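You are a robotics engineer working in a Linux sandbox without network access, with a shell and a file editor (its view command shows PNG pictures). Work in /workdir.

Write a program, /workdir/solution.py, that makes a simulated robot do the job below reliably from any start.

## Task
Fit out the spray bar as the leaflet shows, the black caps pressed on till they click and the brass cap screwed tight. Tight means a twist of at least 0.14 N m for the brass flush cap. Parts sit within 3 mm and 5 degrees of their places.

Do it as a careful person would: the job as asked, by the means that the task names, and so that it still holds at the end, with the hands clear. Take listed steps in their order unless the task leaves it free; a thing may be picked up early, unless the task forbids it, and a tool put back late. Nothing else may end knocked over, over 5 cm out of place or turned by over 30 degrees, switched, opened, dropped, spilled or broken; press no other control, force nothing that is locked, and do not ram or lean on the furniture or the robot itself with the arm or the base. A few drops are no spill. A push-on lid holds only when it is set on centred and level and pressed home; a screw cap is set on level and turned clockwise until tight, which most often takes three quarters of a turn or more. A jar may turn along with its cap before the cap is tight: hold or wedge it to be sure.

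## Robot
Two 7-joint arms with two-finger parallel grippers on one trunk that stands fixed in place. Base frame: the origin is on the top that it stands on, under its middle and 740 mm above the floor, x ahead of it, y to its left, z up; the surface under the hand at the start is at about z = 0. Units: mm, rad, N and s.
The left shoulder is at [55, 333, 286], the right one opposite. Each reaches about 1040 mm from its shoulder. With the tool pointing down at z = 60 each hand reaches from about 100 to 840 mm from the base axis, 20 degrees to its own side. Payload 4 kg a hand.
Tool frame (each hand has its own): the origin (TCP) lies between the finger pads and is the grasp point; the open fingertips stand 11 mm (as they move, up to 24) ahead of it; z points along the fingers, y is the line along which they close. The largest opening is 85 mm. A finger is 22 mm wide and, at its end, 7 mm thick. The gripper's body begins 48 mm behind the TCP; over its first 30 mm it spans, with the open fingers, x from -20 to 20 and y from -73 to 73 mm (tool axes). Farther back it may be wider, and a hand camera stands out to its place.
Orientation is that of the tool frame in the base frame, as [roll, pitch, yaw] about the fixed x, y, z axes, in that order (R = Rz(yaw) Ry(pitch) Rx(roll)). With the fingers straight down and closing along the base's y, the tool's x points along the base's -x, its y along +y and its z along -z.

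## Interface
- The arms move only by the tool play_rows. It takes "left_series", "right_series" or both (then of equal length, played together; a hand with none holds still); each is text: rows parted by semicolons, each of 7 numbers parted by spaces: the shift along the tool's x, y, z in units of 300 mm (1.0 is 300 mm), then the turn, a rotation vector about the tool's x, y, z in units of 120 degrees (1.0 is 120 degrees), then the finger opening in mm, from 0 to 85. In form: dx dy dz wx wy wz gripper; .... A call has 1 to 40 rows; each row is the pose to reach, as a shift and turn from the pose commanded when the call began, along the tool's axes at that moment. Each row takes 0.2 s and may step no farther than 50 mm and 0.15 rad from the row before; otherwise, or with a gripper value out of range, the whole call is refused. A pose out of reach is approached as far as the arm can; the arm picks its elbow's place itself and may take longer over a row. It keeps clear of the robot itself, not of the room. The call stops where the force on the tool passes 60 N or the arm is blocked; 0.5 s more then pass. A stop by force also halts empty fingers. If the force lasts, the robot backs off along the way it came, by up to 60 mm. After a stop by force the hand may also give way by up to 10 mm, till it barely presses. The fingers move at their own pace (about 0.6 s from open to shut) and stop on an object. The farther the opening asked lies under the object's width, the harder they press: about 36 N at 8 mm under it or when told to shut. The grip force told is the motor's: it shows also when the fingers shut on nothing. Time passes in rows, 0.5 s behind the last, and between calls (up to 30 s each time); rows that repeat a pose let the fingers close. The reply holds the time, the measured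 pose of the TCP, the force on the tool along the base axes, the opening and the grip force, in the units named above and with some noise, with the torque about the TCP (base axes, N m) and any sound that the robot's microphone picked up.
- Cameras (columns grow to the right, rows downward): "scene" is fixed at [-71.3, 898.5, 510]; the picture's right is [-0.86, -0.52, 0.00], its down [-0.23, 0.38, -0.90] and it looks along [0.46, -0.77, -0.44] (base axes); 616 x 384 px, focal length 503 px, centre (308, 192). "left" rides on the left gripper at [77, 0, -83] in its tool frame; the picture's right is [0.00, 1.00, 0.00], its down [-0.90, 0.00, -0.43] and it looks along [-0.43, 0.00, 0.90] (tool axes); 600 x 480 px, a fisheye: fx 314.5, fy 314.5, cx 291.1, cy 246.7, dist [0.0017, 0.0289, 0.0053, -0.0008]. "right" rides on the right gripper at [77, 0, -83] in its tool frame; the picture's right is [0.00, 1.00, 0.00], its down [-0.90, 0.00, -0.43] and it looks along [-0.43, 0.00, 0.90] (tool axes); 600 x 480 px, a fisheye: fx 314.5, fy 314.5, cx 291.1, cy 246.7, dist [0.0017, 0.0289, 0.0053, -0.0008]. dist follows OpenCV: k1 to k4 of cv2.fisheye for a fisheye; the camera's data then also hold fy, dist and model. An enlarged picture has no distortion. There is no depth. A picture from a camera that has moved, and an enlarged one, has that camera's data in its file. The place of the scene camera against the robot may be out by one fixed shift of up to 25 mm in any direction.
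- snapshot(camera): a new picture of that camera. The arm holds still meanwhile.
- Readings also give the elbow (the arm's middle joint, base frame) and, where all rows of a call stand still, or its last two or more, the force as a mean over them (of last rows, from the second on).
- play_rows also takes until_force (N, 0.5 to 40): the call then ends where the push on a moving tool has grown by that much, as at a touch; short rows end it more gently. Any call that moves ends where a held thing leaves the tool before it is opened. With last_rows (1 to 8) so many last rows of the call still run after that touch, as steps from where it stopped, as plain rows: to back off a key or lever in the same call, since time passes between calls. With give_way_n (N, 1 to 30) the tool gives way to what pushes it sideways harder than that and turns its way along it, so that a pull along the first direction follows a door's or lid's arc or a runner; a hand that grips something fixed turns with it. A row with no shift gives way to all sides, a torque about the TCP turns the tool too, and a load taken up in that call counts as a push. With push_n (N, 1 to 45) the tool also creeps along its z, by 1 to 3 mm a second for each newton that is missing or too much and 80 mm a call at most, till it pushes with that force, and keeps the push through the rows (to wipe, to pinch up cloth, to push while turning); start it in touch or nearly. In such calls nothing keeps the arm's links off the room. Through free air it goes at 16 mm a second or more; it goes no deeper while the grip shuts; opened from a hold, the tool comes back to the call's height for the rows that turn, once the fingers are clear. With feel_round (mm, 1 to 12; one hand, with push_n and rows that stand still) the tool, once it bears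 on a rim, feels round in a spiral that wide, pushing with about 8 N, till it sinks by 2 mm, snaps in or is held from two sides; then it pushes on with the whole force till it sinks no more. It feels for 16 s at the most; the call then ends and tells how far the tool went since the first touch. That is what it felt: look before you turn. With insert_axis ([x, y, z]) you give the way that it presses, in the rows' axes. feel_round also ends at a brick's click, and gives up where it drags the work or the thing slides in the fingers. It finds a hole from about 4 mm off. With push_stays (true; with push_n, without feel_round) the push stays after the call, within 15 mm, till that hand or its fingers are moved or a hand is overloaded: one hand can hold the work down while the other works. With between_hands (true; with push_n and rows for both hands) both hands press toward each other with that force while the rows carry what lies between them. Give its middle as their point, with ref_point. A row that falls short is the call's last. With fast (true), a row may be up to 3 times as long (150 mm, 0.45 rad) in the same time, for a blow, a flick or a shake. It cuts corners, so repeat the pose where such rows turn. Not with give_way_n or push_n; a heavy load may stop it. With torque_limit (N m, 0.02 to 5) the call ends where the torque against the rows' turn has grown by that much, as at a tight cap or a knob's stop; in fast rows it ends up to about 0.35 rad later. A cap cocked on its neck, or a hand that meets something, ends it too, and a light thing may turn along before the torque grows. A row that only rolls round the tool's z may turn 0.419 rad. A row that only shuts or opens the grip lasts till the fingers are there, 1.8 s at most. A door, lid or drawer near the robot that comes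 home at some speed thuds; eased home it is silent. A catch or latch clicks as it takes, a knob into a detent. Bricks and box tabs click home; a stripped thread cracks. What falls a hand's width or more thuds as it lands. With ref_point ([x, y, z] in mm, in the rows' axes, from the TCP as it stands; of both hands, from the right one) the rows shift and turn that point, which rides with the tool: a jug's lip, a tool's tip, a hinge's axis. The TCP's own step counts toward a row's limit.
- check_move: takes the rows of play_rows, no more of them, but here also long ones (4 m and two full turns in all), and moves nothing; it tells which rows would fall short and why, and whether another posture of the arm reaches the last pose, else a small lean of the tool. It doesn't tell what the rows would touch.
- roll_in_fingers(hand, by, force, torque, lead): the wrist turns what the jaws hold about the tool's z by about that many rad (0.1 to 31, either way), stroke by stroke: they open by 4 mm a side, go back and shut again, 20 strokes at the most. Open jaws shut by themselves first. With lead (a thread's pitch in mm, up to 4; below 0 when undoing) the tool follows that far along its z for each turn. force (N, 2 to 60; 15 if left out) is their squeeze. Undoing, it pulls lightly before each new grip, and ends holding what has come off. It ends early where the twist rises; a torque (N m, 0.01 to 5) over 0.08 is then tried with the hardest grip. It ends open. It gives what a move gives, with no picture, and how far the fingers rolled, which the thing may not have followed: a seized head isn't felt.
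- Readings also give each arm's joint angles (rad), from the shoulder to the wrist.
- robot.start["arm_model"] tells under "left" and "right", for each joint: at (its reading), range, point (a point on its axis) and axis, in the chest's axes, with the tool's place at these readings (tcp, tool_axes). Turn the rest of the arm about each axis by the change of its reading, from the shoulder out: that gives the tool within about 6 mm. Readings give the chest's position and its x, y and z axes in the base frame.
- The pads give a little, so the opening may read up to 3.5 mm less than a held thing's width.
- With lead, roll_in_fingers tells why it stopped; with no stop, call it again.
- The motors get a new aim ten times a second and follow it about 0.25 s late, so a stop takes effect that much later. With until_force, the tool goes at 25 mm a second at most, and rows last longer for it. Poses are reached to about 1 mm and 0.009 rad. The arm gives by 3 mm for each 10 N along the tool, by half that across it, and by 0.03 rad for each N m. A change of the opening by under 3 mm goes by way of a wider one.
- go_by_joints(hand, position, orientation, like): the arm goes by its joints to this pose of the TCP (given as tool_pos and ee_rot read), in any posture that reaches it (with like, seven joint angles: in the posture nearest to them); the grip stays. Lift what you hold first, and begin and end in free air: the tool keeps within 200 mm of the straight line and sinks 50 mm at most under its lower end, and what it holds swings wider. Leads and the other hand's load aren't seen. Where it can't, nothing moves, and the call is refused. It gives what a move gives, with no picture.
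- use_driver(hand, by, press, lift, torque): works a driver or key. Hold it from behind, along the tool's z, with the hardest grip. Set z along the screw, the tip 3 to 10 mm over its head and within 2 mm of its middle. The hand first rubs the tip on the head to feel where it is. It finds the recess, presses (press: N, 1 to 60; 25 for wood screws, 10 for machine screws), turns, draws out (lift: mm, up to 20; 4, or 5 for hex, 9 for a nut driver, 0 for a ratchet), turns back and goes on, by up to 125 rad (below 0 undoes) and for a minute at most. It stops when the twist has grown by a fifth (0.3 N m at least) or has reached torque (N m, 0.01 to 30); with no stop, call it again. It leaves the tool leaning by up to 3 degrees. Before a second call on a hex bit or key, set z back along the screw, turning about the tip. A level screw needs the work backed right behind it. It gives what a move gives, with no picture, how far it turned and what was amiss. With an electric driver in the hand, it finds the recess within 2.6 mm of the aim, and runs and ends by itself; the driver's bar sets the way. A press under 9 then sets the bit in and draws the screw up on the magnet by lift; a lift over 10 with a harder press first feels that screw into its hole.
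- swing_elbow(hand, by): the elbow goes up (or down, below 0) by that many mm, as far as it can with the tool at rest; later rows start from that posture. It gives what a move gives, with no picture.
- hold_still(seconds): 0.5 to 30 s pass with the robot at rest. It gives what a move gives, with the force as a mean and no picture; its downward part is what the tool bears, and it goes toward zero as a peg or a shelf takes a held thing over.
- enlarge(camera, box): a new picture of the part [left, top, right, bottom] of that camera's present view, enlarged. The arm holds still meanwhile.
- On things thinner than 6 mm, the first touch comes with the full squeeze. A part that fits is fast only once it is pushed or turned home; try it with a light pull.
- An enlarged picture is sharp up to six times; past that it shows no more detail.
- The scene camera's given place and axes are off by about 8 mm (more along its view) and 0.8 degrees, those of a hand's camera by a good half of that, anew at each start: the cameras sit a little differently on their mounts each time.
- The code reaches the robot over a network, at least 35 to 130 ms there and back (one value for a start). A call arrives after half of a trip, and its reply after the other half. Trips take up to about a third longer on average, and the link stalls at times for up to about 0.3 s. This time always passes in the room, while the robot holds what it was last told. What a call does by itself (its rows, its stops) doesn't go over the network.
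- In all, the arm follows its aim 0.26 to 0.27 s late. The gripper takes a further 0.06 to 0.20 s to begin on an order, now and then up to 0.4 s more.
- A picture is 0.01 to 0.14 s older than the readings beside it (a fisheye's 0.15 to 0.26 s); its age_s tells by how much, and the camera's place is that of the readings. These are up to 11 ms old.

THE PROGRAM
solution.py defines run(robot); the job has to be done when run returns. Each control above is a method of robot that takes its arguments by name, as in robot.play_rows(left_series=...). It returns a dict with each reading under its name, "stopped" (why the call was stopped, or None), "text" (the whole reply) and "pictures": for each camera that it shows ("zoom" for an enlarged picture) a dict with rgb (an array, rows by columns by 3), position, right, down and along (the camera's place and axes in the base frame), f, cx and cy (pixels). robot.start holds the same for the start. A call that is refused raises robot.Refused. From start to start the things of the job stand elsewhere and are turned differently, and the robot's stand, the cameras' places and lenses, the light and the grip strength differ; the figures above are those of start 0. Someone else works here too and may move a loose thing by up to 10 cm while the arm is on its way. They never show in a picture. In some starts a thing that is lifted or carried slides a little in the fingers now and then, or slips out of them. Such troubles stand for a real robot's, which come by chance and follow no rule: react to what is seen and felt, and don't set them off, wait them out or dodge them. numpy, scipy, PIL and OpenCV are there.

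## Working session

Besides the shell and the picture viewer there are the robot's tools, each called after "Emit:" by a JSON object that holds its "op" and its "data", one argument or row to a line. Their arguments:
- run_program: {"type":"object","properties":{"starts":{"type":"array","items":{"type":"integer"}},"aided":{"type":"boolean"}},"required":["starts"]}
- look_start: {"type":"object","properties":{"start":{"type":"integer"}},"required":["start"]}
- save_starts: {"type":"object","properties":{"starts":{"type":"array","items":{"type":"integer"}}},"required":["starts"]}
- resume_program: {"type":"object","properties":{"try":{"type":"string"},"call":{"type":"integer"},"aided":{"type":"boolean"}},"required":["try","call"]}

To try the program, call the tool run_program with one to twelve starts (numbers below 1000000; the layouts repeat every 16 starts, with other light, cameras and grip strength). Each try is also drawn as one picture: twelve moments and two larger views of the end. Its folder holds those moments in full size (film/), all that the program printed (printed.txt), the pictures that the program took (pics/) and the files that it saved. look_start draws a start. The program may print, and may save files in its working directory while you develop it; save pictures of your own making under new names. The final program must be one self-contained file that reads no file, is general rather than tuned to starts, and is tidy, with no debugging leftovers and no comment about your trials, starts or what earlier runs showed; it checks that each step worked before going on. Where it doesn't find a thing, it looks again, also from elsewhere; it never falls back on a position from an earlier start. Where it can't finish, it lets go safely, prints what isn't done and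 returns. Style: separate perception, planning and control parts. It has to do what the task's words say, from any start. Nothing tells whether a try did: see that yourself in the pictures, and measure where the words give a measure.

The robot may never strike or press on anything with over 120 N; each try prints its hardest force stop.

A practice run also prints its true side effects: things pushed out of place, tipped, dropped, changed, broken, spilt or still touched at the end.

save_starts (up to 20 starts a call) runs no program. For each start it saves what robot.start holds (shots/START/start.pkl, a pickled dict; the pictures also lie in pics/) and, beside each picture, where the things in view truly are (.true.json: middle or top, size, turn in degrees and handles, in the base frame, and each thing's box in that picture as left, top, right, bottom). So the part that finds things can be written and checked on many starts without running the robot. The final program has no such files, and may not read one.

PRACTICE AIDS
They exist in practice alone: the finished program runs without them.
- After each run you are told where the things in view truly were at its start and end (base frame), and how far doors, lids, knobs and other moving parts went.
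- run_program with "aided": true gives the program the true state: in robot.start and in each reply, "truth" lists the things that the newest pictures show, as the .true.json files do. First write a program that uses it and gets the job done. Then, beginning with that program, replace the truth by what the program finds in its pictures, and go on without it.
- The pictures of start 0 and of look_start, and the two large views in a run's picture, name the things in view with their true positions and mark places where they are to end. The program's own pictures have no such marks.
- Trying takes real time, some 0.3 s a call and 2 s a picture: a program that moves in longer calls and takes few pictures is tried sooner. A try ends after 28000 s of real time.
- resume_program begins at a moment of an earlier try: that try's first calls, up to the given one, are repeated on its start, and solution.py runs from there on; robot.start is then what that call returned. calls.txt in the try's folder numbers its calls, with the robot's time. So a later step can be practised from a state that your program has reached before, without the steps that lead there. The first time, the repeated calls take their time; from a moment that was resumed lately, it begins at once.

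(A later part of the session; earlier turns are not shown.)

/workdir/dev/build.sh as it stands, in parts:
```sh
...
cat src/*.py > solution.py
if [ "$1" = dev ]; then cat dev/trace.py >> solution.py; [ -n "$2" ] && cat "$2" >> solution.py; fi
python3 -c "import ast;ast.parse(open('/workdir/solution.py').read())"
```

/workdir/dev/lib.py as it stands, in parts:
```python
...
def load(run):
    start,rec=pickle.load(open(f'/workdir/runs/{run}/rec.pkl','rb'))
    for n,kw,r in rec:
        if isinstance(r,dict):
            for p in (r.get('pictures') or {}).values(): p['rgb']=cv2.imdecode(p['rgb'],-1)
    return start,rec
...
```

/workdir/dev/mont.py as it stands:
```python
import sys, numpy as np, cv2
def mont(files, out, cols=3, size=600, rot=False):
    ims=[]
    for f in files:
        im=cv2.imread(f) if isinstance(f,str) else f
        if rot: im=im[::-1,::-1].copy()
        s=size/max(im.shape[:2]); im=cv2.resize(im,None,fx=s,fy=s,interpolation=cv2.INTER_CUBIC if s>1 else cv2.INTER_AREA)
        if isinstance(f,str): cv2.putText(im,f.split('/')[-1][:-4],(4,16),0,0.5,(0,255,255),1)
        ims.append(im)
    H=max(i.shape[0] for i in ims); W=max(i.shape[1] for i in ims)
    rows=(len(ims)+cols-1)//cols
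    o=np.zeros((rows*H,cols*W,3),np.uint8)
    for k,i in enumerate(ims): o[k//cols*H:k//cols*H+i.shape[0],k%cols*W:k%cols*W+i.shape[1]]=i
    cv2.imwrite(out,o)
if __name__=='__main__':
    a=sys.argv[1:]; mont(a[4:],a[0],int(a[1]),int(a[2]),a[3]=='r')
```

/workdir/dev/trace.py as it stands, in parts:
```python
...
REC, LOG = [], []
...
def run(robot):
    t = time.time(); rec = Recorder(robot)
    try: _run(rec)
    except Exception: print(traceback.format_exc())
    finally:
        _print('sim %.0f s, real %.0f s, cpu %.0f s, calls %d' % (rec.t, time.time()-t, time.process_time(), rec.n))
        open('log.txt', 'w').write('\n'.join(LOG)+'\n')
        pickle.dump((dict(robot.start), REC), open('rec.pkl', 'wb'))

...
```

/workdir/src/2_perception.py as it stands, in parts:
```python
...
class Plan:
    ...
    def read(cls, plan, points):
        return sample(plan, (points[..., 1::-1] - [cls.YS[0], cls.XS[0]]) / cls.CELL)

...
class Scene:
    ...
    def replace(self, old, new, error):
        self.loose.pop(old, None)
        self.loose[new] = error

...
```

```bash
cd /workdir; cat src/3_planning.py
```

```text
# ======================================================================================
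# Planning: reach, clear ways, holds on a part and poses to look from
# ======================================================================================

UPPER_ARM, FOREARM, WRIST = 421.0, 314.0, 309.5
POINTING_DOWN = np.diag([-1.0, 1.0, -1.0])
ROW_SHIFT, ROW_TURN = 45.0, 0.13
MOST_LEAN = np.radians(68)


class Pose:
    """A pose of the tool. With no lean it points down; a positive lean lifts the camera's side."""

    def __init__(self, position, yaw, lean=0.0, roll=0.0):
        self.position, self.angles = np.array(position, float), np.array([yaw, lean, roll], float)
        self.yaw, self.lean = yaw, lean
        self.rotation = Rotation.from_euler("ZYX", self.angles).as_matrix() @ POINTING_DOWN
        self.wrist = self.position - self.rotation[:, 2] * WRIST

    @classmethod
    def of(cls, position, rotation):
        return cls(position, *Rotation.from_matrix(rotation @ POINTING_DOWN).as_euler("ZYX"))

    @classmethod
    def putting(cls, tool_point, point, yaw, lean=0.0):
        """The pose that brings a point of the tool frame to a point of the room."""
        return cls(point - cls(point, yaw, lean).rotation @ tool_point, yaw, lean)

    def shifted(self, shift):
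        return Pose(self.position + shift, *self.angles)

    def raised(self, by):
        return self.shifted(UP * by)

    def at_height(self, z):
        return self.raised(z - self.position[2])

    def angle_to(self, other):
        return Rotation.from_matrix(self.rotation.T @ other.rotation).magnitude()

    def to_room(self, part):
        return part.moved(self.rotation, self.position)

    def to_tool(self, part):
        return part.moved(self.rotation.T, -self.position @ self.rotation)


def cheapest(options, surcharge):
    """Yields the options (cost, thing) by cost plus surcharge, working out few of the surcharges."""
    ready = []
    for order, (cost, thing) in enumerate(sorted(options, key=lambda option: option[0])):
        while ready and ready[0][0] <= cost:
            yield heapq.heappop(ready)[2]
        extra = surcharge(thing)
        if np.isfinite(extra):
            heapq.heappush(ready, (cost + extra, order, thing))
    while ready:
        yield heapq.heappop(ready)[2]


# ---- Reach ----

Posture = namedtuple("Posture", "span bearing bend pitch twist forearm")


def posture(hand, pose):
    """The arm with its elbow up: its span and bearing from shoulder to wrist; the wrist's bend and how
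    much of it is downward, for below 0 the wrist may flip; the hand's twist, which is 0 at the stop
    of the last joint; and the way that the forearm points."""
    reach = pose.wrist - SHOULDERS[hand]
    span, bearing = np.linalg.norm(reach), np.arctan2(reach[1], reach[0])
    inner = np.arccos(np.clip((span ** 2 + FOREARM ** 2 - UPPER_ARM ** 2) / (2 * span * FOREARM), -1, 1))
    slope = np.arcsin(reach[2] / span) - inner
    forearm, across = level(bearing) * np.cos(slope) + UP * np.sin(slope), level(bearing + np.pi / 2)
    x, y, z = pose.rotation.T
    pitch = np.cross(forearm, z) @ across
    hinge = np.cross(forearm, z) * np.sign(pitch) + 0.3 * across
    bend, twist = np.arccos(np.clip(forearm @ z, -1, 1)), np.arctan2(-hinge @ x, hinge @ y)
    return Posture(span, bearing, bend, pitch, twist, forearm)


def slack(hand, pose):
    """How far the pose is from the arm's limits: below 0 is out of reach, 1 is at ease."""
    span, bearing, bend, _, twist, _ = posture(hand, pose)
    return min((span - 246) / 40, (725 - span) / 50, (2.0 - bend) / 0.3, (abs(twist) - 0.15) / 0.5,
               (2.5 - abs(bearing)) / 0.6, 1.0)


def strain(hand, *poses):
    """The cost of working at these poses."""
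    least = min(slack(hand, pose) for pose in poses)
    if least < 0.12:
        return np.inf
    flipping = 4 * max(0.0, 0.25 - min(posture(hand, pose).pitch for pose in poses))
    crossing_over = max(0.0, -SIDE[hand] * poses[0].wrist[1] - 150) / 200
    return 0.8 * (1 - least) ** 2 + flipping + crossing_over


def wound_yaw(hand, pose):
    """The pose's yaw, with the whole turns that keep the last joint within its range."""
    _, bearing, _, _, twist, _ = posture(hand, pose)
    near = bearing + SIDE[hand] * (SIDE[hand] * twist % (2 * np.pi))
    return near + wrap(pose.yaw - near)


def turning(hand, start, goal):
    return abs(wound_yaw(hand, goal) - wound_yaw(hand, start))


def hand_for(point, busy):
    """The hand on the point's side; near the middle, the one that is busy already."""
    return busy if abs(point[1]) < 130 else "left" if point[1] > 0 else "right"


# ---- Clearance ----

def skin(block, spacing):
    """Points on the faces of a block given by its corners."""
    points = []
    for a, b, c in block[ConvexHull(block).simplices]:
        count = int(max(np.linalg.norm(b - a), np.linalg.norm(c - a), np.linalg.norm(c - b)) / spacing) + 1
        shares = [(i, j) for i in range(count + 1) for j in range(count + 1 - i)]
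        points.append(a + np.array(shares) / count @ [b - a, c - a])
    points = np.vstack([block] + points)
    return points[np.unique(np.round(points / (0.6 * spacing)), axis=0, return_index=True)[1]]


@lru_cache(maxsize=None)
def hand_skin(opening):
    return np.vstack([skin(block, 8) for block in finger_blocks(opening)] + [skin(block, 22) for block in HAND_BLOCKS])


def tool_skin(opening, held=None):
    points = hand_skin(round(opening))
    return points if held is None else np.vstack([points, held.solid.vertices])


FOREARM_SKIN = lathe([(46, -back) for back in range(0, 270, 30)] + [(60, -280), (60, -340)], 10)


def clearance(hand, pose, points, solids, enough=15.0):
    """The gap between the solids and the forearm or points of the tool frame; -1 if these reach the table."""
    points = points @ pose.rotation.T + pose.position
    if points[:, 2].min() < 0.3:
        return -1.0
    points = np.vstack([points, FOREARM_SKIN @ frame_along(posture(hand, pose).forearm).T + pose.wrist])
    gap, low, high = enough, points.min(0) - enough, points.max(0) + enough
    for solid in solids:
        if (solid.low < high).all() and (solid.high > low).all():
            near = points[points[:, 2] < solid.high[2] + enough]
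            near = near[((near > solid.low - enough) & (near < solid.high + enough)).all(1)]
            if len(near):
                gap = min(gap, solid.distance(near).min())
    return gap


def effort(hand, poses, openings, solids, least_gap):
    """The cost of reaching the poses and of how closely the hand passes things there."""
    cost = strain(hand, *poses)
    if np.isinf(cost):
        return cost
    gap = min(clearance(hand, pose, tool_skin(opening), solids) for pose in poses for opening in openings)
    return np.inf if gap < least_gap else cost + 1.2 * max(0.0, 1 - (gap - least_gap) / 9) ** 2


# ---- Ways ----

def in_rows(curve, shift=ROW_SHIFT):
    """Poses along a curve, a function of 0..1, spaced closely enough to be played as rows."""
    coarse = [curve(s) for s in np.linspace(0, 1, 9)]
    steps = [max(np.linalg.norm(b.position - a.position) / shift, a.angle_to(b) / ROW_TURN)
             for a, b in zip(coarse, coarse[1:])]
    count = max(1, int(np.ceil(8 * max(steps))))
    return [curve(i / count) for i in range(1, count + 1)]


def line(start, goal, shift=ROW_SHIFT, whole_turn=None):
    """The straight way, turning the short way unless the yaw's whole change is given."""
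    change = wrap(goal.angles - start.angles)
    if whole_turn is not None:
        change[0] = whole_turn
    return in_rows(lambda s: Pose(start.position + s * (goal.position - start.position),
                                  *(start.angles + s * change)), shift)


def rolled(start, angle, step):
    """The start, and poses that roll the tool about its own axis from there."""
    angles = np.linspace(0, angle, int(np.ceil(abs(angle) / step)) + 1)
    return [Pose.of(start.position, start.rotation @ about_z(a)) for a in angles]


def beeline(hand, start, goal):
    return line(start, goal, whole_turn=wound_yaw(hand, goal) - wound_yaw(hand, start))


def arc(hand, start, goal, upright=False):
    """The way on which the wrist swings round the shoulder; if upright, with no lean in its middle half."""
    def polar(pose):
        x, y, _ = pose.wrist - SHOULDERS[hand]
        return np.r_[np.hypot(x, y), np.arctan2(y, x), pose.position[2], wound_yaw(hand, pose), pose.angles[1:]]

    first, last = polar(start), polar(goal)

    def curve(s):
        radius, bearing, z, *angles = first + s * (last - first)
        if upright:
            angles[1] = start.lean * max(1 - 4 * s, 0) + goal.lean * max(4 * s - 3, 0)
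        wrist = SHOULDERS[hand] + radius * level(bearing)
        return Pose(wrist + Pose(wrist, *angles).rotation[:, 2] * WRIST, *angles).at_height(z)

    return in_rows(curve)


def ways(hand, start, goal, points, solids):
    """Yields clear ways within reach, the low and straight ones first."""
    gap = min(clearance(hand, start, points, solids), clearance(hand, goal, points, solids), 13.0) - 1.0
    ease = min(slack(hand, start), slack(hand, goal), 0.1) - 0.02
    pitch = min(posture(hand, start).pitch, posture(hand, goal).pitch, 0.2) - 0.08
    routes = [beeline, arc] + ([partial(arc, upright=True)] if max(abs(start.lean), abs(goal.lean)) > 0.3 else [])
    top = max(start.position[2], goal.position[2])
    for height in (None, top, top + 25, top + 60, top + 110, top + 170, max(top + 10, 360.0)):
        first, last = (start, goal) if height is None else (start.at_height(height), goal.at_height(height))
        for route in routes:
            way = route(hand, first, last)
            if first.position[2] > start.position[2] + 1:
                way = line(start, first, 35) + way
            if last.position[2] > goal.position[2] + 1:
                way = way + [last] + line(last, goal, 35)
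            if all(slack(hand, pose) > ease and posture(hand, pose).pitch > pitch for pose in way) and \
                    all(clearance(hand, pose, points, solids) > gap for pose in with_halves([start] + way)):
                yield way


def with_halves(way):
    for a, b in zip(way, way[1:]):
        yield Pose((a.position + b.position) / 2, *(a.angles + wrap(b.angles - a.angles) / 2))
        yield b


# ---- Holding a part and putting it down ----

Grasp = namedtuple("Grasp", "hand pose held width opening")
Placing = namedtuple("Placing", "pose port")
OVER_GRASP, OVER_ENTRY = 35.0, 10.0


def swing(held):
    """The lean of the tool at which a held part stands upright."""
    return np.arctan2(held.axis[0], -held.axis[2])


def centred(held):
    """A part in the tool frame as the shut pads leave it: midway between them."""
    return Part(held.kind, held.foot * [1, 0, 1], held.axis * [1, 0, 1])


def lay_pads(kind, lean, axis, band, aside):
    """How the pads best lie on a band of a resting part, whose axis is given in the tool frame:
    the cost and the part in that frame, or None."""
    radius, low, high = band
    shape, tip, up = SHAPES[kind], fingertip(2 * radius), Pose(UP, 0, lean).rotation[2]
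    middles = corners(np.arange(-12, 12.1, 0.5), (0,), tip + np.arange(-20, 6.1, 0.5))
    feet = middles - axis * (low + high) / 2

    def on_pads(heights, offsets, inset):
        marks = feet[:, None] + (axis * heights[:, None] + np.cross([0, 1, 0], axis) * offsets[:, None])
        return (np.abs(marks[..., 0]) <= PAD_HALF_WIDTH - inset) & (marks[..., 2] <= tip - inset)

    heights = np.linspace(low, high, 19)
    contact = on_pads(heights, 0 * heights, 2.0).mean(1) * (high - low)
    pad_corners = corners((-PAD_HALF_WIDTH, PAD_HALF_WIDTH), (0,), (tip,))[None] - feet[:, None]
    overhang = np.maximum(low - (pad_corners @ axis).min(1), 0)
    floor = (Part(kind, np.zeros(3), axis).place(np.vstack(shape.pieces)) @ up).min()
    allowed = (contact >= min(4.0, 0.95 * (high - low))) & ((pad_corners @ up).min(1) > floor + 1.8)
    for wide, height in shape.profile[shape.profile[:, 0] > radius + 1]:
        offsets = np.linspace(-1, 1, 9) * np.sqrt(wide ** 2 - radius ** 2)
        allowed &= ~on_pads(np.full(9, height), offsets, -1.5).any(1)
    if not allowed.any():
        return None
    cost = 0.04 * (13 - contact) + 0.06 * overhang + 0.03 * np.abs(middles[:, 0] - aside) + 0.04 * abs(aside)
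    best = np.where(allowed, cost, np.inf).argmin()
    return cost[best], Part(kind, feet[best], axis)


def stands_straight(part):
    return abs(part.axis[2]) > np.cos(0.03)


@lru_cache(maxsize=None)
def holds(kind, tilt, direct):
    """Grips on a part that tilts so far from upright towards the tool's heading, each as
    (cost, the tool's lean, the part in the tool frame, its width)."""
    shape, found = SHAPES[kind], []
    for lean in np.radians(np.arange(-40, 61, 10)):
        axis = (level(0) * np.sin(tilt) + UP * np.cos(tilt)) @ Pose(UP, 0, lean).rotation
        leans = np.abs([lean, np.arctan2(axis[0], -axis[2])])
        if direct and leans[1] > MOST_LEAN:
            continue
        for band in shape.bands + ([] if direct else shape.spare_bands):
            for aside in (0, -5, 5):
                laid = lay_pads(kind, lean, axis, band, aside)
                if laid is not None and not any(np.allclose(laid[1].foot, grip[2].foot) for grip in found):
                    found.append((laid[0] + 0.3 * leans.sum() + 0.6 * leans @ leans, lean, laid[1], 2 * band[0]))
    return found


def grasps(part, poses_now, busy, solids, direct):
    """Yields ways for either hand to grip the part, the best first. Direct ones let it be stood upright."""
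    if stands_straight(part):
        yaws = np.radians(np.arange(0, 360, 15)) + poses_now[busy].yaw
    else:
        yaws = np.arctan2(part.axis[1], part.axis[0]) + np.array([0, np.pi])
    options = []
    for yaw in yaws:
        tilt = round(np.arctan2(part.axis @ level(yaw), part.axis[2]), 2)
        for cost, lean, held, width in holds(part.kind, tilt, direct):
            pose = Pose.putting(held.middle, part.middle, yaw, lean)
            options += [(cost + tight + 0.4 * (hand != busy), Grasp(hand, pose, held, width, width + room))
                        for room, tight in ((14, 0), (7, 0.3)) for hand in SIDE]

    def surcharge(grasp):
        poses = [grasp.pose, grasp.pose.raised(OVER_GRASP), grasp.pose.raised(80)]
        line_of_sight = np.linspace(grasp.held.middle, CAMERA_PLACE, 16)[4:]
        hidden = clearance(grasp.hand, grasp.pose, line_of_sight, solids) < 6
        return effort(grasp.hand, poses, (grasp.opening, grasp.width), solids, 0.5) + 0.8 * hidden \
            + 0.05 * turning(grasp.hand, poses_now[grasp.hand], grasp.pose)

    return cheapest(options, surcharge)


def grasp_on(grasp, part):
    """The grasp's pose, moved on to the part as it has now been located."""
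    yaw = grasp.pose.yaw
    if not stands_straight(part):
        yaw += wrap(2 * (np.arctan2(part.axis[1], part.axis[0]) - yaw)) / 2
    return Pose.putting(grasp.held.middle, part.middle, yaw, grasp.pose.lean)


def over_entry(pose, held):
    """The pose from which the held part is lowered on to its seat."""
    seat = SEATS[held.shape]
    return pose.raised(seat.clear - seat.rest + OVER_ENTRY)


def placings(hand, held, width, now, scene, ports, but_part=None):
    """Yields ways to set a held part on one of the ports, best with the fingers either side of the bar."""
    bar, lean, options = scene.bars[hand], swing(held), []
    for port in ports if abs(lean) < MOST_LEAN + 0.15 else ():
        for angle in np.radians(np.arange(0, 360, 15)):
            pose = Pose.putting(held.foot, bar.port(port, SEATS[held.shape].rest), bar.bearing + angle, lean)
            cost = 0.5 * abs(np.sin(angle)) + 0.04 * turning(hand, now, pose)
            options.append((cost + 0.001 * np.linalg.norm(pose.position - now.position), Placing(pose, port)))

    def surcharge(placing):
        poses = [placing.pose, over_entry(placing.pose, held), placing.pose.raised(70)]
        return effort(hand, poses, (width + 9,), scene.solids(but_part, placing.port), 1.5)

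    return cheapest(options, surcharge)


def direct_tasks(part, poses_now, busy, scene, ports, but_part):
    """Yields grasps on the part, each with a placing on one of the ports."""
    hopeless = set()
    for grasp in islice(grasps(part, poses_now, busy, scene.solids(but_part), True), 80):
        if (grasp.hand, grasp.held) not in hopeless:
            placing = next(placings(grasp.hand, grasp.held, grasp.width, grasp.pose, scene, ports, but_part), None)
            if placing is None:
                hopeless.add((grasp.hand, grasp.held))
            else:
                yield grasp, placing


def free_spots(hand, near, scene, solids, count):
    """Places on the table with room around them, well apart, each with its cost."""
    spots = corners(np.arange(120, 661, 30), SIDE[hand] * np.arange(-150, 661, 30), (10,))
    reach = np.linalg.norm((spots - SHOULDERS[hand])[:, :2], axis=1)
    room = np.min([solid.distance(spots) for solid in solids], axis=0)
    if scene.table is not None:
        room = np.minimum(room, -scene.table.distance(spots) - 40)
    costs = 0.015 * np.maximum(100 - room, 0) + 0.001 * np.linalg.norm(spots - near, axis=1)
    costs[(reach < 280) | (reach > 620) | (room < 35)] = np.inf
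    for _ in range(count):
        best = costs.argmin()
        if np.isfinite(costs[best]):
            yield costs[best], spots[best]
        costs[np.linalg.norm(spots - spots[best], axis=1) < 80] = np.inf


def layings(hand, held, width, now, scene, ports=(), but_part=None):
    """Yields ways to put a held part down in a free place, upright if it can be. With ports, only
    those after which it can be taken straight to one of them."""
    solids = scene.solids(but_part)
    slope, height = held.shape.lying
    ways_to_rest = [(0.0, held.shape.length / 2, 0.0)] + [(s * (np.pi / 2 - slope), height, 2.0) for s in (-1, 1)]
    options = []
    for spot_cost, spot in free_spots(hand, now.position, scene, solids, 14):
        for tilt, z, rest_cost in ways_to_rest:
            lean = wrap(swing(held) + tilt)
            for yaw in np.radians(np.arange(0, 360, 30)) if abs(lean) < MOST_LEAN else ():
                pose = Pose.putting(held.middle, np.r_[spot[:2], z], yaw, lean)
                under = max(1 - (tool_skin(width) @ pose.rotation[2] + pose.position[2]).min(), 0)
                if under < (8 if tilt else 2):
                    cost = spot_cost + rest_cost + 0.1 * under + 0.05 * turning(hand, now, pose)
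                    options.append((cost, (Placing(pose.raised(under), None), pose.to_room(held))))

    def surcharge(option):
        placing, part = option
        cost = effort(hand, [placing.pose, placing.pose.raised(60)], (width + 12,), solids, 5)
        for rolled_by in (-0.12, 0.12) if ports and np.isfinite(cost) else ():
            spin, poses = about_z(rolled_by), dict.fromkeys(SIDE, placing.pose)
            laid = part.moved(spin, part.middle - spin @ part.middle)
            if next(direct_tasks(laid, poses, hand, scene, ports, but_part), None) is None:
                return np.inf
        return cost

    return (placing for placing, _ in cheapest(options, surcharge))


def tasks(part, poses_now, busy, scene, ports):
    """Yields (grasp, placing): those that bring the part on to a port, then those that put it down in a better way."""
    yield from islice(direct_tasks(part, poses_now, busy, scene, ports, part), 12)
    tried = set()
    for grasp in islice(grasps(part, poses_now, busy, scene.solids(part), False), 60):
        if (grasp.hand, grasp.held) not in tried and len(tried) < 10:
            tried.add((grasp.hand, grasp.held))
            placing = next(layings(grasp.hand, grasp.held, grasp.width, grasp.pose, scene, ports, part), None)
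            if placing is not None:
                yield grasp, placing


STROKE, SCREWING_OPENING = 1.7, 2 * FLUSH_CAP.radius + 8


def screwing_poses(hand, scene):
    """Yields poses from which a clockwise stroke on the flush cap stays clear of its neighbour."""
    bar, options = scene.bars[hand], []
    for across in (bar.bearing, bar.bearing + np.pi):
        for off in np.radians([0, -8, 8]):
            z = SEATS[FLUSH_CAP].rest + 2 + fingertip(2 * FLUSH_CAP.radius)
            options.append((abs(off), Pose(bar.port(FLUSH_PORT, z), across + off + STROKE / 2)))
    solids = scene.solids(but_port=FLUSH_PORT)

    def surcharge(start):
        stroke = [Pose(start.position, start.yaw - angle) for angle in np.linspace(0, STROKE, 10)]
        if turning(hand, stroke[0], stroke[-1]) > np.pi:
            return np.inf
        return effort(hand, stroke, (SCREWING_OPENING,), solids, 1.0)

    return cheapest(options, surcharge)


# ---- Poses to look from ----

CRUISING_HEIGHT = 380.0


def home(hand, wall):
    """A high pose out of the other arm's way and well off the wall."""
    side = SIDE[hand]
    poses = [Pose(SHOULDERS[hand] + radius * level(side * bearing), side * np.pi / 2).at_height(CRUISING_HEIGHT)
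             for bearing in (0.35, 0, -0.35, -0.7) for radius in (330, 240)]
    return max(poses, key=lambda pose: clearance(hand, pose, tool_skin(85), wall, 60))


def survey_poses(hand, round_, wall):
    """High poses whose wide pictures cover this hand's half of the table; each round has others."""
    x, shift, turned = [(380, 0, 0.0), (270, 110, 0.5), (480, 50, -0.4)][round_ % 3]
    side, poses = SIDE[hand], []
    for y in (500, 260, 20):
        options = [Pose([x + forward, side * (y + shift), 340], side * (np.pi / 2 + turned)) for forward in (0, 50, -100)]
        poses += [pose for pose in options
                  if slack(hand, pose) > 0.2 and clearance(hand, pose, tool_skin(85), wall, 50) >= 50][:1]
    return poses


def viewpoints(hand, point, now, solids, height, over, yaws=None):
    """Yields poses from which the camera sees the point. It lies `height` ahead of the TCP and
    `over` towards the camera's side."""
    options = []
    for yaw in now.yaw + np.radians(np.arange(0, 360, 20)) if yaws is None else yaws:
        for lean in np.radians([0, -12, 12, -24, 24, -36, 36]):
            for share in (1.0, 0.5, 0.0):
                pose = Pose.putting(np.array([over * share, 0, height]), point, yaw, lean)
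                cost = 1.5 * abs(lean) + 0.5 * (1 - share) + 0.08 * turning(hand, now, pose)
                options.append((cost, pose))
    return cheapest(options, lambda pose: effort(hand, [pose], (85,), solids, 5))


def calibration_sights(bar):
    """What a hand looks at to calibrate its camera: (point, height, over, yaws), far and near,
    from across the bar and from both its ends."""
    spread = np.radians([0, -20, 20])
    across = np.r_[bar.bearing + np.pi / 2 + spread, bar.bearing - np.pi / 2 + spread]
    return [(bar.port(2.5), 190, 60, across), (bar.port(1.3), 50, 0, bar.bearing + spread),
            (bar.port(0.8), 70, 30, across), (bar.port(3.4), 70, 30, across),
            (bar.port(3), 50, 0, bar.bearing + np.pi + spread)]
```

```bash
cd /workdir; sed -n 1,340p src/4_control.py
```

```text
# ======================================================================================
# Control: the arms and the job
# ======================================================================================

class Trouble(Exception):
    """An attempt went wrong in a way that a fresh look may mend."""


class GiveUp(Exception):
    """The job can't be taken further."""


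WIDE_OPEN, HOLD_TOLERANCE = 85.0, 3.0
AXIAL_STIFFNESS = 3.3
AIMED_TWIST, SURE_TWIST = 1.5 * TIGHT_TWIST, 1.25 * TIGHT_TWIST
ELBOW_UP = [0, 0.3, 0, 1.5, 0, 1.3, 1.57]


def has_clicked(reply):
    return any(sound in (reply.get("heard") or "") for sound in ("snap", "click"))


class Arm:
    """One arm with its gripper and camera. `held` is the part in its fingers, in the tool frame."""

    def __init__(self, robot, hand, readings):
        self.robot, self.hand, self.readings = robot, hand, readings
        self.camera = Camera(robot.start["pictures"][hand])
        self.other = None
        self.grip, self.held, self.held_width, self.held_excess = WIDE_OPEN, None, 0.0, 0.0
        self.offset = np.zeros(3)

    def read(self, name):
        return np.array(self.readings[f"{self.hand}_{name}"], float)

    @property
    def pose(self):
        """The tool's pose, in the same terms as the pictures of its camera."""
        return Pose.of(self.read("tool_pos") + self.offset, Rotation.from_euler("xyz", self.read("ee_rot")).as_matrix())

    @property
    def width(self):
        return float(self.read("grip_width"))

    def has_hold(self):
        return self.held is not None and abs(self.width - self.held_width) < HOLD_TOLERANCE

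    def outline(self):
        pose = self.pose
        return [block @ pose.rotation.T + pose.position for block in finger_blocks(self.width) + HAND_BLOCKS]

    def series(self, poses):
        """The poses as rows; a turn that passes half a circle is carried on the same way round."""
        start, rows, spin = self.pose, [], np.zeros(3)
        for pose in poses:
            shift = (pose.position - start.position) @ start.rotation
            short = Rotation.from_matrix(start.rotation.T @ pose.rotation).as_rotvec()
            spin = min(short, short - 2 * np.pi * unit(short), key=lambda v: np.linalg.norm(v - spin))
            rows.append(" ".join(f"{value:.6f}" for value in (*shift / 300, *spin / np.radians(120), self.grip)))
        return {f"{self.hand}_series": "; ".join(rows)}

    def play(self, poses, **options):
        """Plays the poses as rows and returns the last reply."""
        while True:
            start = self.pose
            count = next((i for i, pose in enumerate(poses[:40]) if start.angle_to(pose) > 2.9), 40)
            try:
                reply = self.robot.play_rows(**self.series(poses[:count]), **options)
            except self.robot.Refused as refusal:
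                raise Trouble(f"a move was refused: {refusal}") from refusal
            self.readings.update(reply)
            poses = poses[count:]
            if self.held is not None and not self.has_hold():
                raise Trouble(f"the {self.held.kind} slipped out of the fingers")
            if reply["stopped"] or not poses:
                return reply

    def move(self, way, **options):
        """Follows the way to its end, or raises Trouble."""
        tolerance = 6 + 0.015 * np.linalg.norm(way[-1].position - self.pose.position)
        reply = self.play(way + way[-1:], **options)
        pose = self.pose
        if np.linalg.norm(pose.position - way[-1].position) > tolerance or pose.angle_to(way[-1]) > 0.04:
            raise Trouble(f"the {self.hand} hand did not get there: {reply['stopped'] or 'out of reach'}")

    def line_up(self, goal):
        """Goes to a near pose and corrects until the tool stands closely over it."""
        for _ in range(3):
            reply = self.play(line(self.pose, goal, 5), until_force=5)
            if reply["stopped"] or np.linalg.norm((self.pose.position - goal.position)[:2]) < 0.45:
                return

    def rise(self, by):
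        goal = self.pose.raised(by)
        reply = self.play(line(self.pose, goal, 25))
        if reply["stopped"] or self.pose.position[2] < goal.position[2] - 15:
            raise Trouble(f"the {self.hand} hand did not come up: {reply['stopped'] or 'out of reach'}")

    def is_held_down(self):
        """Whether what the fingers hold withstands a light pull."""
        return bool(self.play(line(self.pose, self.pose.raised(8), 2), until_force=8)["stopped"])

    def twist_up_to(self, aim):
        """Turns slowly clockwise, seen from above, until the twist reaches the aim. Returns the twist reached."""
        self.play([self.pose] * 3)
        poses = rolled(self.pose, 0.7, 0.02)
        reply = self.play(poses + poses[-1:] * 3, torque_limit=max(aim + self.read("wrist_torque")[2], 0.05))
        return aim if "torque" in (reply["stopped"] or "") else -float(self.read("wrist_torque")[2])

        self.grip = min(opening, WIDE_OPEN)
        self.play([self.pose])

    def let_go(self, opening):
        self.held = None
        self.set_grip(opening)

    def reaches(self, poses):
        """Whether the robot finds that it can pass through the poses."""
        every = -(-len(poses) // 40)
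        try:
            return "fall short" not in self.robot.check_move(**self.series(poses[::-every][::-1]))["text"]
        except self.robot.Refused:
            return False

    def is_contorted(self):
        joints = self.read("joint angles")
        askew = joints[0] + SIDE[self.hand] * posture(self.hand, self.pose).bearing
        return max(abs(askew), abs(joints[2]), abs(joints[4])) > 1.5

    def raise_elbow(self):
        if abs(self.read("joint angles")[2]) > 0.7:
            self.readings.update(self.robot.swing_elbow(hand=self.hand, by=200))

    def wound_yaw(self):
        """The tool's yaw, with the whole turns that the last joint tells."""
        near = posture(self.hand, self.pose).bearing + SIDE[self.hand] * (np.pi - self.read("joint angles")[6])
        return near + wrap(self.pose.yaw - near)

    def go_by_joints(self, pose):
        angles = Rotation.from_matrix(pose.rotation).as_euler("xyz")
        self.readings.update(self.robot.go_by_joints(
            hand=self.hand, position=pose.position.tolist(), orientation=angles.tolist(), like=ELBOW_UP))

    def _view(self, picture):
        view = View(picture, self.camera, self.width, self.other.outline())
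        self.offset = view.tool_position - self.read("tool_pos")
        return view

    def look_around(self, reply=None):
        """A wide picture: a new one, or the one in a reply that is at hand."""
        picture = (reply or self.robot.snapshot(camera=self.hand))["pictures"][self.hand]
        if len(self.camera.table_tints) < 4:
            self.camera.learn_table(picture["rgb"])
        return self._view(picture)

    def look_at(self, point, radius):
        """An enlarged picture of the space within the radius of the point."""
        pose = self.pose
        sight = self.camera.sight(pose.position, pose.rotation)
        half = np.clip(radius * sight.scale(point), 50, 200)
        centre = np.clip(sight.project(point), half, self.camera.size - half)
        box = [int(value) for value in (*(centre - half), *(centre + half))]
        return self._view(self.robot.enlarge(camera=self.hand, box=box)["pictures"]["zoom"])


Task = namedtuple("Task", "arm grasp placing")


class Job:
    """Works through the leaflet, checking each step before the next."""

    SPARE_ATTEMPTS, MOST_SEARCHES, MOST_STROKES = 12, 4, 24

    def __init__(self, robot):
        self.robot, readings = robot, dict(robot.start)
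        self.arms = {hand: Arm(robot, hand, readings) for hand in SIDE}
        self.arms["left"].other, self.arms["right"].other = self.arms["right"], self.arms["left"]
        self.scene = Scene()
        self.active = None
        self.surveys, self.searches = 0, 0
        self.setbacks = []
        self.twist = 0.0

    def run(self):
        self.persist(self.get_ready)
        views = self.persist(self.look_for_bar)
        for arm in (self.active, self.active.other):
            self.persist(self.calibrate, arm)
        self.scene.survey(views)
        for step in STEPS[:-1]:
            self.do_step(step)
        self.persist(self.fit_flush_cap)

    def persist(self, action, *arguments, attempts=4):
        for _ in range(attempts):
            try:
                return action(*arguments)
            except Trouble as trouble:
                self.recover(trouble)
        raise GiveUp(f"{action.__name__} failed {attempts} times")

    def unfinished(self):
        missing = [f"{kind} on port {port + 1}" for step in STEPS for port, kind in self.open_ports(step).items()]
        return missing + ([] if self.twist >= TIGHT_TWIST else ["tightening the brass cap"])

    # ---- Getting about ----

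    def get_ready(self):
        """Lifts both hands over everything and brings them home, the outer one first."""
        self.scene.find_tall_things([arm.look_around(self.robot.start) for arm in self.arms.values()])
        for arm in sorted(self.arms.values(), key=lambda arm: -SIDE[arm.hand] * arm.pose.position[1]):
            lifted, goal = arm.pose.at_height(CRUISING_HEIGHT), home(arm.hand, self.scene.wall)
            arm.play(line(arm.pose, lifted) + line(lifted, goal, whole_turn=wound_yaw(arm.hand, goal) - arm.wound_yaw()))
            self.straighten(arm)

    def use(self, arm):
        """Sends the other arm home, so that only one is over the table."""
        if self.active is not None and self.active is not arm:
            self.park(self.active)
        self.active = arm
        return arm

    def park(self, arm):
        """Brings the hand home; a contorted arm gets there without turning its last joint."""
        goal = home(arm.hand, self.scene.wall)
        arm.raise_elbow()
        if arm.is_contorted():
            swung = posture(arm.hand, goal).bearing - posture(arm.hand, arm.pose).bearing
            self.travel(arm, Pose(goal.position, arm.pose.yaw + swung))
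            self.straighten(arm)
        self.travel(arm, goal)
        self.straighten(arm)

    def straighten(self, arm):
        """Brings the elbow of an arm that is at home up again, if it has strayed."""
        if arm.is_contorted():
            try:
                arm.go_by_joints(home(arm.hand, self.scene.wall))
            except self.robot.Refused as refusal:
                print(f"The {arm.hand} elbow stays where it is: {refusal}")

    def find_way(self, arm, goal, beyond=()):
        """A clear way to the goal that the robot confirms along with the poses beyond it, or None."""
        points = tool_skin(arm.held_width if arm.held is not None else max(arm.width, arm.grip), arm.held)
        for way in islice(ways(arm.hand, arm.pose, goal, points, self.scene.solids()), 4):
            if arm.reaches(way + list(beyond)):
                return way
        return None

    def travel(self, arm, goal):
        way = self.find_way(arm, goal)
        if way is None:
            raise Trouble(f"no clear way for the {arm.hand} hand")
        arm.move(way)

    def travel_to_any(self, arm, goals, most=6):
        for goal in islice(goals, most):
            way = self.find_way(arm, goal)
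            if way is not None:
                arm.move(way)
                return True
        return False

    def recover(self, trouble):
        """Frees the hand after a failed attempt and looks at what is under it."""
        print(f"Trying again: {trouble}")
        arm = self.active
        if arm is None:
            return
        try:
            self.free(arm)
            if arm.pose.position[2] < 230:
                arm.play(line(arm.pose, arm.pose.at_height(230), 25))
            if arm.is_contorted():
                self.park(arm)
            if arm.hand in self.scene.bars:
                self.scene.update_parts(arm.look_around())
        except Trouble as further:
            print(f"While recovering: {further}")

    def free(self, arm):
        """Lifts the hand off the work and puts down what it holds, unless that is stuck fast."""
        if arm.has_hold() and arm.pose.position[2] < 150:
            if arm.play(line(arm.pose, arm.pose.at_height(150), 5), until_force=15)["stopped"]:
                arm.held = None
        if arm.has_hold():
            self.put_down(arm)
        arm.let_go(max(arm.width + 6, 24))
        if arm.pose.position[2] < 150:
            arm.play(line(arm.pose, arm.pose.at_height(150), 25))

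    # ---- Looking ----

    def look_over_table(self):
        """Wide pictures of the whole table from both hands."""
        views = []
        round_, self.surveys = self.surveys, self.surveys + 1
        for arm in sorted(self.arms.values(), key=lambda arm: arm is not self.active):
            self.use(arm).grip = WIDE_OPEN
            for pose in survey_poses(arm.hand, round_, self.scene.wall):
                if self.travel_to_any(arm, [pose, pose.shifted([30, 0, 0])]):
                    views.append(arm.look_around())
        if not views:
            raise Trouble("no view of the table")
        return views

    def look_for_bar(self):
        views = self.look_over_table()
        self.scene.find_tall_things(views)
        self.scene.bar = find_bar(views)
        if self.scene.bar is None:
            raise Trouble("the bar was not seen")
        return views

    def survey(self):
        self.scene.survey(self.look_over_table())

    def calibrate(self, arm):
        """Finds how the arm's camera sits and where the ports are for this arm."""
        self.use(arm).grip = WIDE_OPEN
        views, bar = [], self.scene.bar
        for point, height, over, yaws in calibration_sights(bar):
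            if self.travel_to_any(arm, viewpoints(arm.hand, point, arm.pose, self.scene.solids(), height, over, yaws)):
                views.append(arm.look_at(point, 155 if height > 100 else 110))
        if len(views) < 4:
            raise Trouble("too few views of the bar")
        if not self.scene.bars:
            bar = orient_bar(views, calibrate(views, bar, range(1, FLUSH_PORT))[1])
            if bar is None:
                raise Trouble("the ends of the bar can't be told apart")
        mount, bar, misfit = calibrate(views, bar, range(FLUSH_PORT))
        if misfit > 0.8:
            raise Trouble("the views of the bar disagree")
        arm.camera.mount, self.scene.bar, self.scene.bars[arm.hand] = mount, bar, bar

    def examine(self, part, arm):
        """Goes over the part and locates it closely. Returns it with the picture."""
```

```bash
cd /workdir; sed -n 341,680p src/4_control.py
```

```text
        scene = self.scene
        for arm in (arm, arm.other):
            self.use(arm).grip = 50.0
            if self.travel_to_any(arm, viewpoints(arm.hand, part.middle, arm.pose, scene.solids(), 140, 70)):
                break
        else:
            raise Trouble(f"no view of a {part.kind}")
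        wide = arm.look_around()
        if scene.furniture_has_moved(wide):
            self.survey()
            return None, None
        scene.update_parts(wide)
        near = [p for p in scene.loose if p.kind in lookalikes(part.kind) and apart(p, part) < 40]
        if not near:
            raise Trouble(f"a {part.kind} is no longer where it was")
        part = min(near, key=lambda p: apart(p, part))
        view = arm.look_at(part.middle, 40)
        fit = locate([view], lookalikes(part.kind), part.middle, scene.floors(part))
        if fit.quality < PLAIN_FIT - 0.15:
            scene.dismiss(part)
            raise Trouble(f"what looked like a {part.kind} is none")
        scene.replace(part, fit.part, 1.0)
        return fit.part, view

    # ---- One step of the leaflet ----

    def open_ports(self, step):
        return {port: kind for port, kind in step.items() if all(p.kind != kind for p in self.scene.fitted[port])}

    def do_step(self, step):
        attempts = 2 * len(step) + self.SPARE_ATTEMPTS
        while self.open_ports(step):
            attempts -= 1
            if attempts < 0:
                raise GiveUp("too many attempts failed")
            try:
                self.fit_next(self.open_ports(step))
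                if not self.open_ports(step) and FLUSH_PORT not in step:
                    self.inspect()
            except Trouble as trouble:
                self.recover(trouble)

    def choose(self, kinds):
        """The part to take next, or None: one on the active hand's side that has given no trouble."""
        def cost(part):
            switch = hand_for(part.middle, self.active.hand) != self.active.hand
            troubles = sum(apart(part, other) < 20 for other in self.setbacks)
            off_bar = np.linalg.norm(part.middle - self.scene.bar.origin)
            return 2 * troubles + switch + 4 * (part.kind not in kinds) + off_bar / 1000

        def worth_a_look(part):
            doubtful = self.scene.loose[part] > 1.0 and any(kind in kinds for kind in lookalikes(part.kind))
            return part.kind in kinds or doubtful

        return min(filter(worth_a_look, self.scene.loose), key=cost, default=None)

    def fit_next(self, open_ports):
        self.active.raise_elbow()
        if self.active.is_contorted():
            self.park(self.active)
        part = self.choose(set(open_ports.values()))
        if part is None:
            self.search(open_ports)
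            return
        self.setbacks.append(part)
        part, view = self.examine(part, self.arms[hand_for(part.middle, self.active.hand)])
        ports = [port for port, kind in open_ports.items() if part is not None and kind == part.kind]
        if not ports:
            return
        port = self.scene.port_under(part)
        if port in ports and part.shape is not QUICK_CAP:
            del self.scene.loose[part]
            self.book(self.active, part.kind, port)
            return
        arm, _, placing = self.pick(part, view, ports)
        if port in ports and arm.is_held_down():
            self.leave(arm, port)
        else:
            arm.rise(45)
            if placing.port is None:
                self.check_held(arm)
                self.put_down(arm, ports)
            else:
                self.place(arm, ports)
        self.setbacks.pop()

    def search(self, open_ports):
        """Looks for missing parts: all over the table, then on the ports, where one may have dropped in."""
        self.searches += 1
        if self.searches > self.MOST_SEARCHES:
            raise GiveUp(f"no {' or '.join(sorted(set(open_ports.values())))} was found")
        self.survey()
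        arm = self.active
        for port, kind in open_ports.items():
            part = self.scene.bars[arm.hand].seated(kind, port)
            if self.choose({kind}) is None and \
                    self.travel_to_any(arm, viewpoints(arm.hand, part.middle, arm.pose, self.scene.solids(), 70, 0)):
                fit = fit_on_port(arm.look_at(part.middle, 32), part)
                if fit.quality > PLAIN_FIT:
                    self.scene.loose[fit.part] = 1.0

    def plan(self, part, ports):
        """An arm, a grasp and a placing for the part, and the way to it. If it can't go on to a
        port from where it lies, the task is to put it down in a better way first."""
        poses_now = {hand: arm.pose for hand, arm in self.arms.items()}
        for grasp, placing in tasks(part, poses_now, self.active.hand, self.scene, ports):
            arm = self.use(self.arms[grasp.hand])
            arm.grip = grasp.opening
            lifted = grasp.pose.raised(80)
            onward = arc(arm.hand, lifted, placing.pose.raised(70)) + [placing.pose]
            way = self.find_way(arm, grasp.pose.raised(OVER_GRASP), [grasp.pose] * 3 + [lifted] + onward)
            if way is not None:
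                return Task(arm, grasp, placing), way
        raise Trouble(f"no way to take a {part.kind}")

    def pick(self, part, view, ports):
        """Grips the part, after a last look from just over it."""
        scene = self.scene
        for _ in range(3):
            task, way = self.plan(part, ports)
            arm, grasp = task.arm, task.grasp
            arm.move(way)
            close = arm.look_at(part.middle, 32)
            fit = locate([view, close], [part.kind], part.middle, scene.floors(part))
            if fit.quality < PLAIN_FIT - 0.15:
                raise Trouble(f"the {part.kind} is not under the hand")
            scene.replace(part, fit.part, 1.0)
            as_planned = np.linalg.norm(fit.part.middle - part.middle) < 4 and fit.part.axis @ part.axis > np.cos(0.2)
            part = fit.part
            if as_planned:
                break
        else:
            raise Trouble(f"the {part.kind} could not be located")

        pose = grasp_on(grasp, part)
        above = pose.raised(OVER_GRASP - 6)
        arm.move(line(arm.pose, above) + line(above, pose, 5), until_force=5)
        arm.set_grip(0.0)
        if abs(arm.width - grasp.width) > HOLD_TOLERANCE:
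            arm.set_grip(grasp.opening)
            raise Trouble(f"the fingers missed the {part.kind}")
        del scene.loose[part]
        view = arm.look_at(part.middle, 28)
        part, arm.held_excess = gauge_held_part(view, arm.pose.to_room(centred(arm.pose.to_tool(part))))
        arm.held, arm.held_width = centred(arm.pose.to_tool(part)), grasp.width
        return task

    def check_held(self, arm):
        """Looks at the held part. Tells whether it has swung in the fingers."""
        view = arm.look_at(arm.pose.to_room(arm.held).middle, 28)
        expected = arm.pose.to_room(arm.held)
        part = follow_held_part(view, expected, arm.held_excess)
        if part is None:
            raise Trouble(f"the {expected.kind} does not sit in the fingers as it should")
        arm.held = centred(arm.pose.to_tool(part))
        return part.axis @ expected.axis < np.cos(0.12)

    def put_down(self, arm, ports=()):
        """Puts the held part down on a free place, from where it can be taken to one of the ports."""
        for laying in islice(layings(arm.hand, arm.held, arm.held_width, arm.pose, self.scene, ports), 6):
            way = self.find_way(arm, laying.pose.raised(OVER_GRASP + 15), [laying.pose])
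            if way is not None:
                arm.move(way)
                arm.play(line(arm.pose, laying.pose.raised(-1), 4), until_force=4)
                part = arm.pose.to_room(arm.held)
                arm.let_go(arm.held_width + 12)
                self.scene.loose[part] = 5.0
                arm.rise(60)
                return
        raise Trouble(f"no place to put the {arm.held.kind} down")

    def place(self, arm, ports):
        """Carries the held part to one of the ports and seats it."""
        placing = self.carry(arm, ports)
        clicked = self.seat(arm, placing)
        if arm.held.shape is QUICK_CAP and not clicked:
            self.press_home(arm)
        self.leave(arm, placing.port)

    def leave(self, arm, port):
        """Lets go of a part that has been seated, and checks it."""
        part = self.book(arm, arm.held.kind, port)
        arm.let_go(arm.held_width + 9)
        arm.rise(50)
        self.check_port(arm, port, arm.look_at(part.middle, 32))

    def book(self, arm, kind, port):
        self.scene.fitted[port].append(self.scene.bars[arm.hand].seated(kind, port))
        self.searches = 0
        return self.scene.fitted[port][-1]

    def carry(self, arm, ports):
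        """Brings the held part upright over a port, with its place in the fingers known."""
        for _ in range(4):
            for placing in islice(placings(arm.hand, arm.held, arm.held_width, arm.pose, self.scene, ports), 8):
                way = self.find_way(arm, over_entry(placing.pose, arm.held), [placing.pose])
                if way is not None:
                    break
            else:
                raise Trouble(f"no way to bring the {arm.held.kind} on to a port")
            arm.move(way)
            if not self.check_held(arm):
                return placing
        raise Trouble(f"the {arm.held.kind} keeps swinging in the fingers")

    def seat(self, arm, placing):
        """Lowers the held part on to its seat, feeling for it where it catches. Tells whether it clicked."""
        seat, bar = SEATS[arm.held.shape], self.scene.bars[arm.hand]

        def aim(z):
            return Pose.putting(arm.held.foot, bar.port(placing.port, z), placing.pose.yaw, swing(arm.held))

        def height():
            return arm.pose.to_room(arm.held).foot[2]

        def lower(start):
            return arm.play(line(arm.pose, start, 3) + line(start, start.raised(seat.rest - 2 - height()), 3), until_force=9)

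        def feel():
            down = (-UP @ arm.pose.rotation).round(4).tolist()
            return arm.play([arm.pose] * 2, push_n=9, feel_round=3, insert_axis=down)

        for _ in range(3):
            arm.line_up(aim(seat.entry + 2.5))
            for action in (lambda: lower(aim(height())), feel, lambda: lower(arm.pose), feel):
                reply = action()
                if height() < seat.caught:
                    return has_clicked(reply)
            arm.rise(seat.clear + OVER_ENTRY - height())
            self.check_held(arm)
        raise Trouble(f"the {arm.held.kind} would not go on to port {placing.port + 1}")

    @staticmethod
    def press_home(arm):
        """Presses the held cap down till it clicks, or till it withstands a light pull."""
        for push in (22, 30, 38):
            reply = arm.play(line(arm.pose, arm.pose.raised(-push / AXIAL_STIFFNESS), 2), until_force=push)
            if has_clicked(reply):
                return
            slack = max(arm.read("force")[2], 0) / AXIAL_STIFFNESS
            arm.play(line(arm.pose, arm.pose.raised(slack + 2), 1) + [arm.pose.raised(slack + 2)] * 2)
            if arm.read("force")[2] < -3:
                return
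        raise Trouble("the black cap did not click")

    def check_port(self, arm, port, view, highest=None):
        """Checks the top part on a port, with a second look before it is given up as loose."""
        part = self.scene.bars[arm.hand].seated(self.scene.fitted[port][-1].kind, port)
        highest = highest or SEATS[part.shape].rest
        fit = fit_on_port(view, part)
        yaws = arm.pose.yaw + np.radians([-70, 70, -110, 110, 180])
        if not is_seated(fit, highest) and \
                self.travel_to_any(arm, viewpoints(arm.hand, part.middle, arm.pose, self.scene.solids(), 70, 0, yaws)):
            fit = fit_on_port(arm.look_at(part.middle, 32), part)
        if not is_seated(fit, highest):
            self.scene.fitted[port].pop()
            if fit.quality > 0.1:
                self.scene.loose[fit.part] = 1.0
            raise Trouble(f"the {part.kind} does not sit on port {port + 1}")

    def inspect(self):
        """Looks once more at all the parts of a step."""
        arm = self.active
        for ports in ((3, 4), (0, 1, 2)):
            point = self.scene.bar.port(np.mean(ports), 75)
            if not self.travel_to_any(arm, viewpoints(arm.hand, point, arm.pose, self.scene.solids(), 80, 10)):
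                raise Trouble("no view of the bar")
            view = arm.look_at(point, 70)
            for port in ports:
                self.check_port(arm, port, view)

    # ---- The brass cap ----

    def fit_flush_cap(self):
        """Sets the brass cap on, screws it tight and sees that it has gone right down."""
        self.do_step(STEPS[-1])
        arm, start = self.reach_flush_cap()
        twist = self.screw(arm, start)
        arm.rise(50)
        cap = self.scene.fitted[FLUSH_PORT][-1]
        self.check_port(arm, FLUSH_PORT, arm.look_at(cap.middle, 32), SEATS[FLUSH_CAP].home)
        if twist < SURE_TWIST:
            raise Trouble("the brass cap did not come tight")
        self.twist = twist

    def reach_flush_cap(self):
        """Brings open fingers round the brass cap. Returns the arm and the pose at which a stroke starts."""
        for arm in (self.active, self.active.other):
            for start in screwing_poses(arm.hand, self.scene):
                self.use(arm).grip = SCREWING_OPENING
                way = self.find_way(arm, start.raised(40), [start] + line(start, Pose(start.position, start.yaw - STROKE)))
                if way is not None:
                    arm.move(way)
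                    arm.move(line(arm.pose, start, 5), until_force=5)
                    return arm, start
        raise Trouble("no way to turn the brass cap")

    def screw(self, arm, start):
        """Runs the cap down with a light grip and, where that meets resistance or has long met none,
        goes on slowly with the hardest. Returns the twist that the cap has borne."""
        firmly, twist = False, 0.0
        for stroke in range(self.MOST_STROKES):
            arm.set_grip(0.0 if firmly else 2 * FLUSH_CAP.radius - 5)
            if abs(arm.width - 2 * FLUSH_CAP.radius) > HOLD_TOLERANCE:
                self.scene.fitted[FLUSH_PORT].clear()
                raise Trouble("the brass cap is not between the fingers")
            if firmly:
                twist, firmly = arm.twist_up_to(AIMED_TWIST), False
            else:
                reply = arm.play(rolled(arm.pose.raised(-0.7), STROKE, 0.25), torque_limit=0.08)
                firmly = bool(reply["stopped"]) or stroke > self.MOST_STROKES / 2
            arm.set_grip(SCREWING_OPENING)
            if twist >= SURE_TWIST:
                break
            arm.move(rolled(Pose(start.position, arm.pose.yaw), wrap(arm.pose.yaw - start.yaw), 0.4))
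        return twist

    def withdraw(self):
        """Leaves both hands empty and clear of the work."""
        arm = self.active
        if arm is not None:
            try:
                self.free(arm)
                self.park(arm)
            except Trouble as trouble:
                print(f"While withdrawing: {trouble}")


def run(robot):
    job = Job(robot)
    try:
        job.run()
    except GiveUp as reason:
        print(f"Stopping: {reason}.")
    job.withdraw()
    missing = job.unfinished()
    if missing:
        print("Not done: " + ", ".join(missing) + ".")
    else:
        print(f"The spray bar is fitted out; the brass cap took a twist of {job.twist:.2f} N m.")
```

```bash
cd /workdir; python3 - <<'E'
import re
s=open('dev/trace.py').read()
s=s.replace("""        pickle.dump((dict(robot.start), REC), open('rec.pkl', 'wb'))""","""        blob = pickle.dumps((dict(robot.start), REC))
        for i in range(0, len(blob), 25000000): open('rec.%02d' % (i//25000000), 'wb').write(blob[i:i+25000000])""")
open('dev/trace.py','w').write(s)
s=open('dev/lib.py').read()
s=s.replace("""    start,rec=pickle.load(open(f'/workdir/runs/{run}/rec.pkl','rb'))""","""    start,rec=pickle.loads(b''.join(open(f,'rb').read() for f in sorted(glob.glob(f'/workdir/runs/{run}/rec.*'))))""")
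open('dev/lib.py','w').write(s)
E
cat dev/tl.sh dev/short.sh dev/sub.py; ls runs; ls runs/014_start6 runs/014_start6/pics | head -40; df -h /workdir | tail -1; du -sh runs
```

```text
#!/bin/bash
# log without forces/torques/pictures
sed -E "s/ T \[[^]]*\]//; s/np.float64//g; s/array//g; s/ F \[[^]]*\]//; s/quality=(....)[0-9]*/q=\1/; s/ +/ /g" /workdir/runs/$1/log.txt | grep -v ' snapshot'
#!/bin/bash
# compact view of a run's log
sed -E "s/ q \[[^]]*\]//; s/ T \[[^]]*\]//; s/np.float64//g; s/array//g" /workdir/runs/$1/log.txt | grep -v '   snapshot\|   enlarge'
def sub(f,a,b,n=1):
    f='/workdir/src/'+{'g':'1_geometry','p':'2_perception','l':'3_planning','c':'4_control'}[f]+'.py'
    s=open(f).read(); assert s.count(a)>=1,(f,a); assert n==0 or s.count(a)==n,(f,a,s.count(a)); open(f,'w').write(s.replace(a,b))
def between(f,a,z,b):
    """replace from the start of a up to (not including) z"""
    f='/workdir/src/'+{'g':'1_geometry','p':'2_perception','l':'3_planning','c':'4_control'}[f]+'.py'
    s=open(f).read(); assert s.count(a)==1,(a,s.count(a)); i=s.index(a); j=s.index(z,i) if z else len(s); open(f,'w').write(s[:i]+b+s[j:])
002_start8
003_start8
004_start7
005_start8
007_start12
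007_start7
007_start8
008_start0
008_start12
008_start16
008_start7
009_start8
010_start8
011_start6
011_start8
012_start1
012_start12
013_start12
014_start10
014_start12
014_start6
014_start7
runs/014_start6:
calls.txt
film.png
log.txt
printed.txt
solution.py
state_0.pkl
state_1.pkl
/dev/vda        252G  1.7G   80G   3% /
164M	runsls: cannot access 'runs/014_start6/pics': No such file or directory
```

```bash
cd /workdir; grep -n 'STATE\|!!' runs/014_start6/log.txt | cut -c1-160 | head -60
```

```text
52:STATE 0 after call 56
204:STATE 1 after call 171
305:!! Trying again: the red tip would not go on to port 1
349:!! Trying again: the red tip is not under the hand
394:!! Trying again: no way to take a red tip
470:!! Trying again: the left hand did not get there: out of reach
487:!! Trying again: the left hand did not get there: out of reach
529:!! Trying again: the red tip does not sit on port 1
550:!! Trying again: the red tip does not sit on port 1
571:!! Trying again: the red tip does not sit on port 1
591:!! Trying again: the red tip does not sit on port 1
611:!! Trying again: the red tip does not sit on port 1
632:!! Trying again: the red tip does not sit on port 1
652:!! Trying again: the red tip does not sit on port 1
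673:!! Trying again: the red tip does not sit on port 1
693:!! Trying again: the red tip does not sit on port 1
712:!! Trying again: the red tip does not sit on port 1
731:!! Trying again: the red tip does not sit on port 1
736:!! Stopping: too many attempts failed.
739:!! Not done: red tip on port 1, black cap on port 1, black cap on port 2, black cap on port 3, black cap on port 4, black cap on port 5, brass cap on port 6
```

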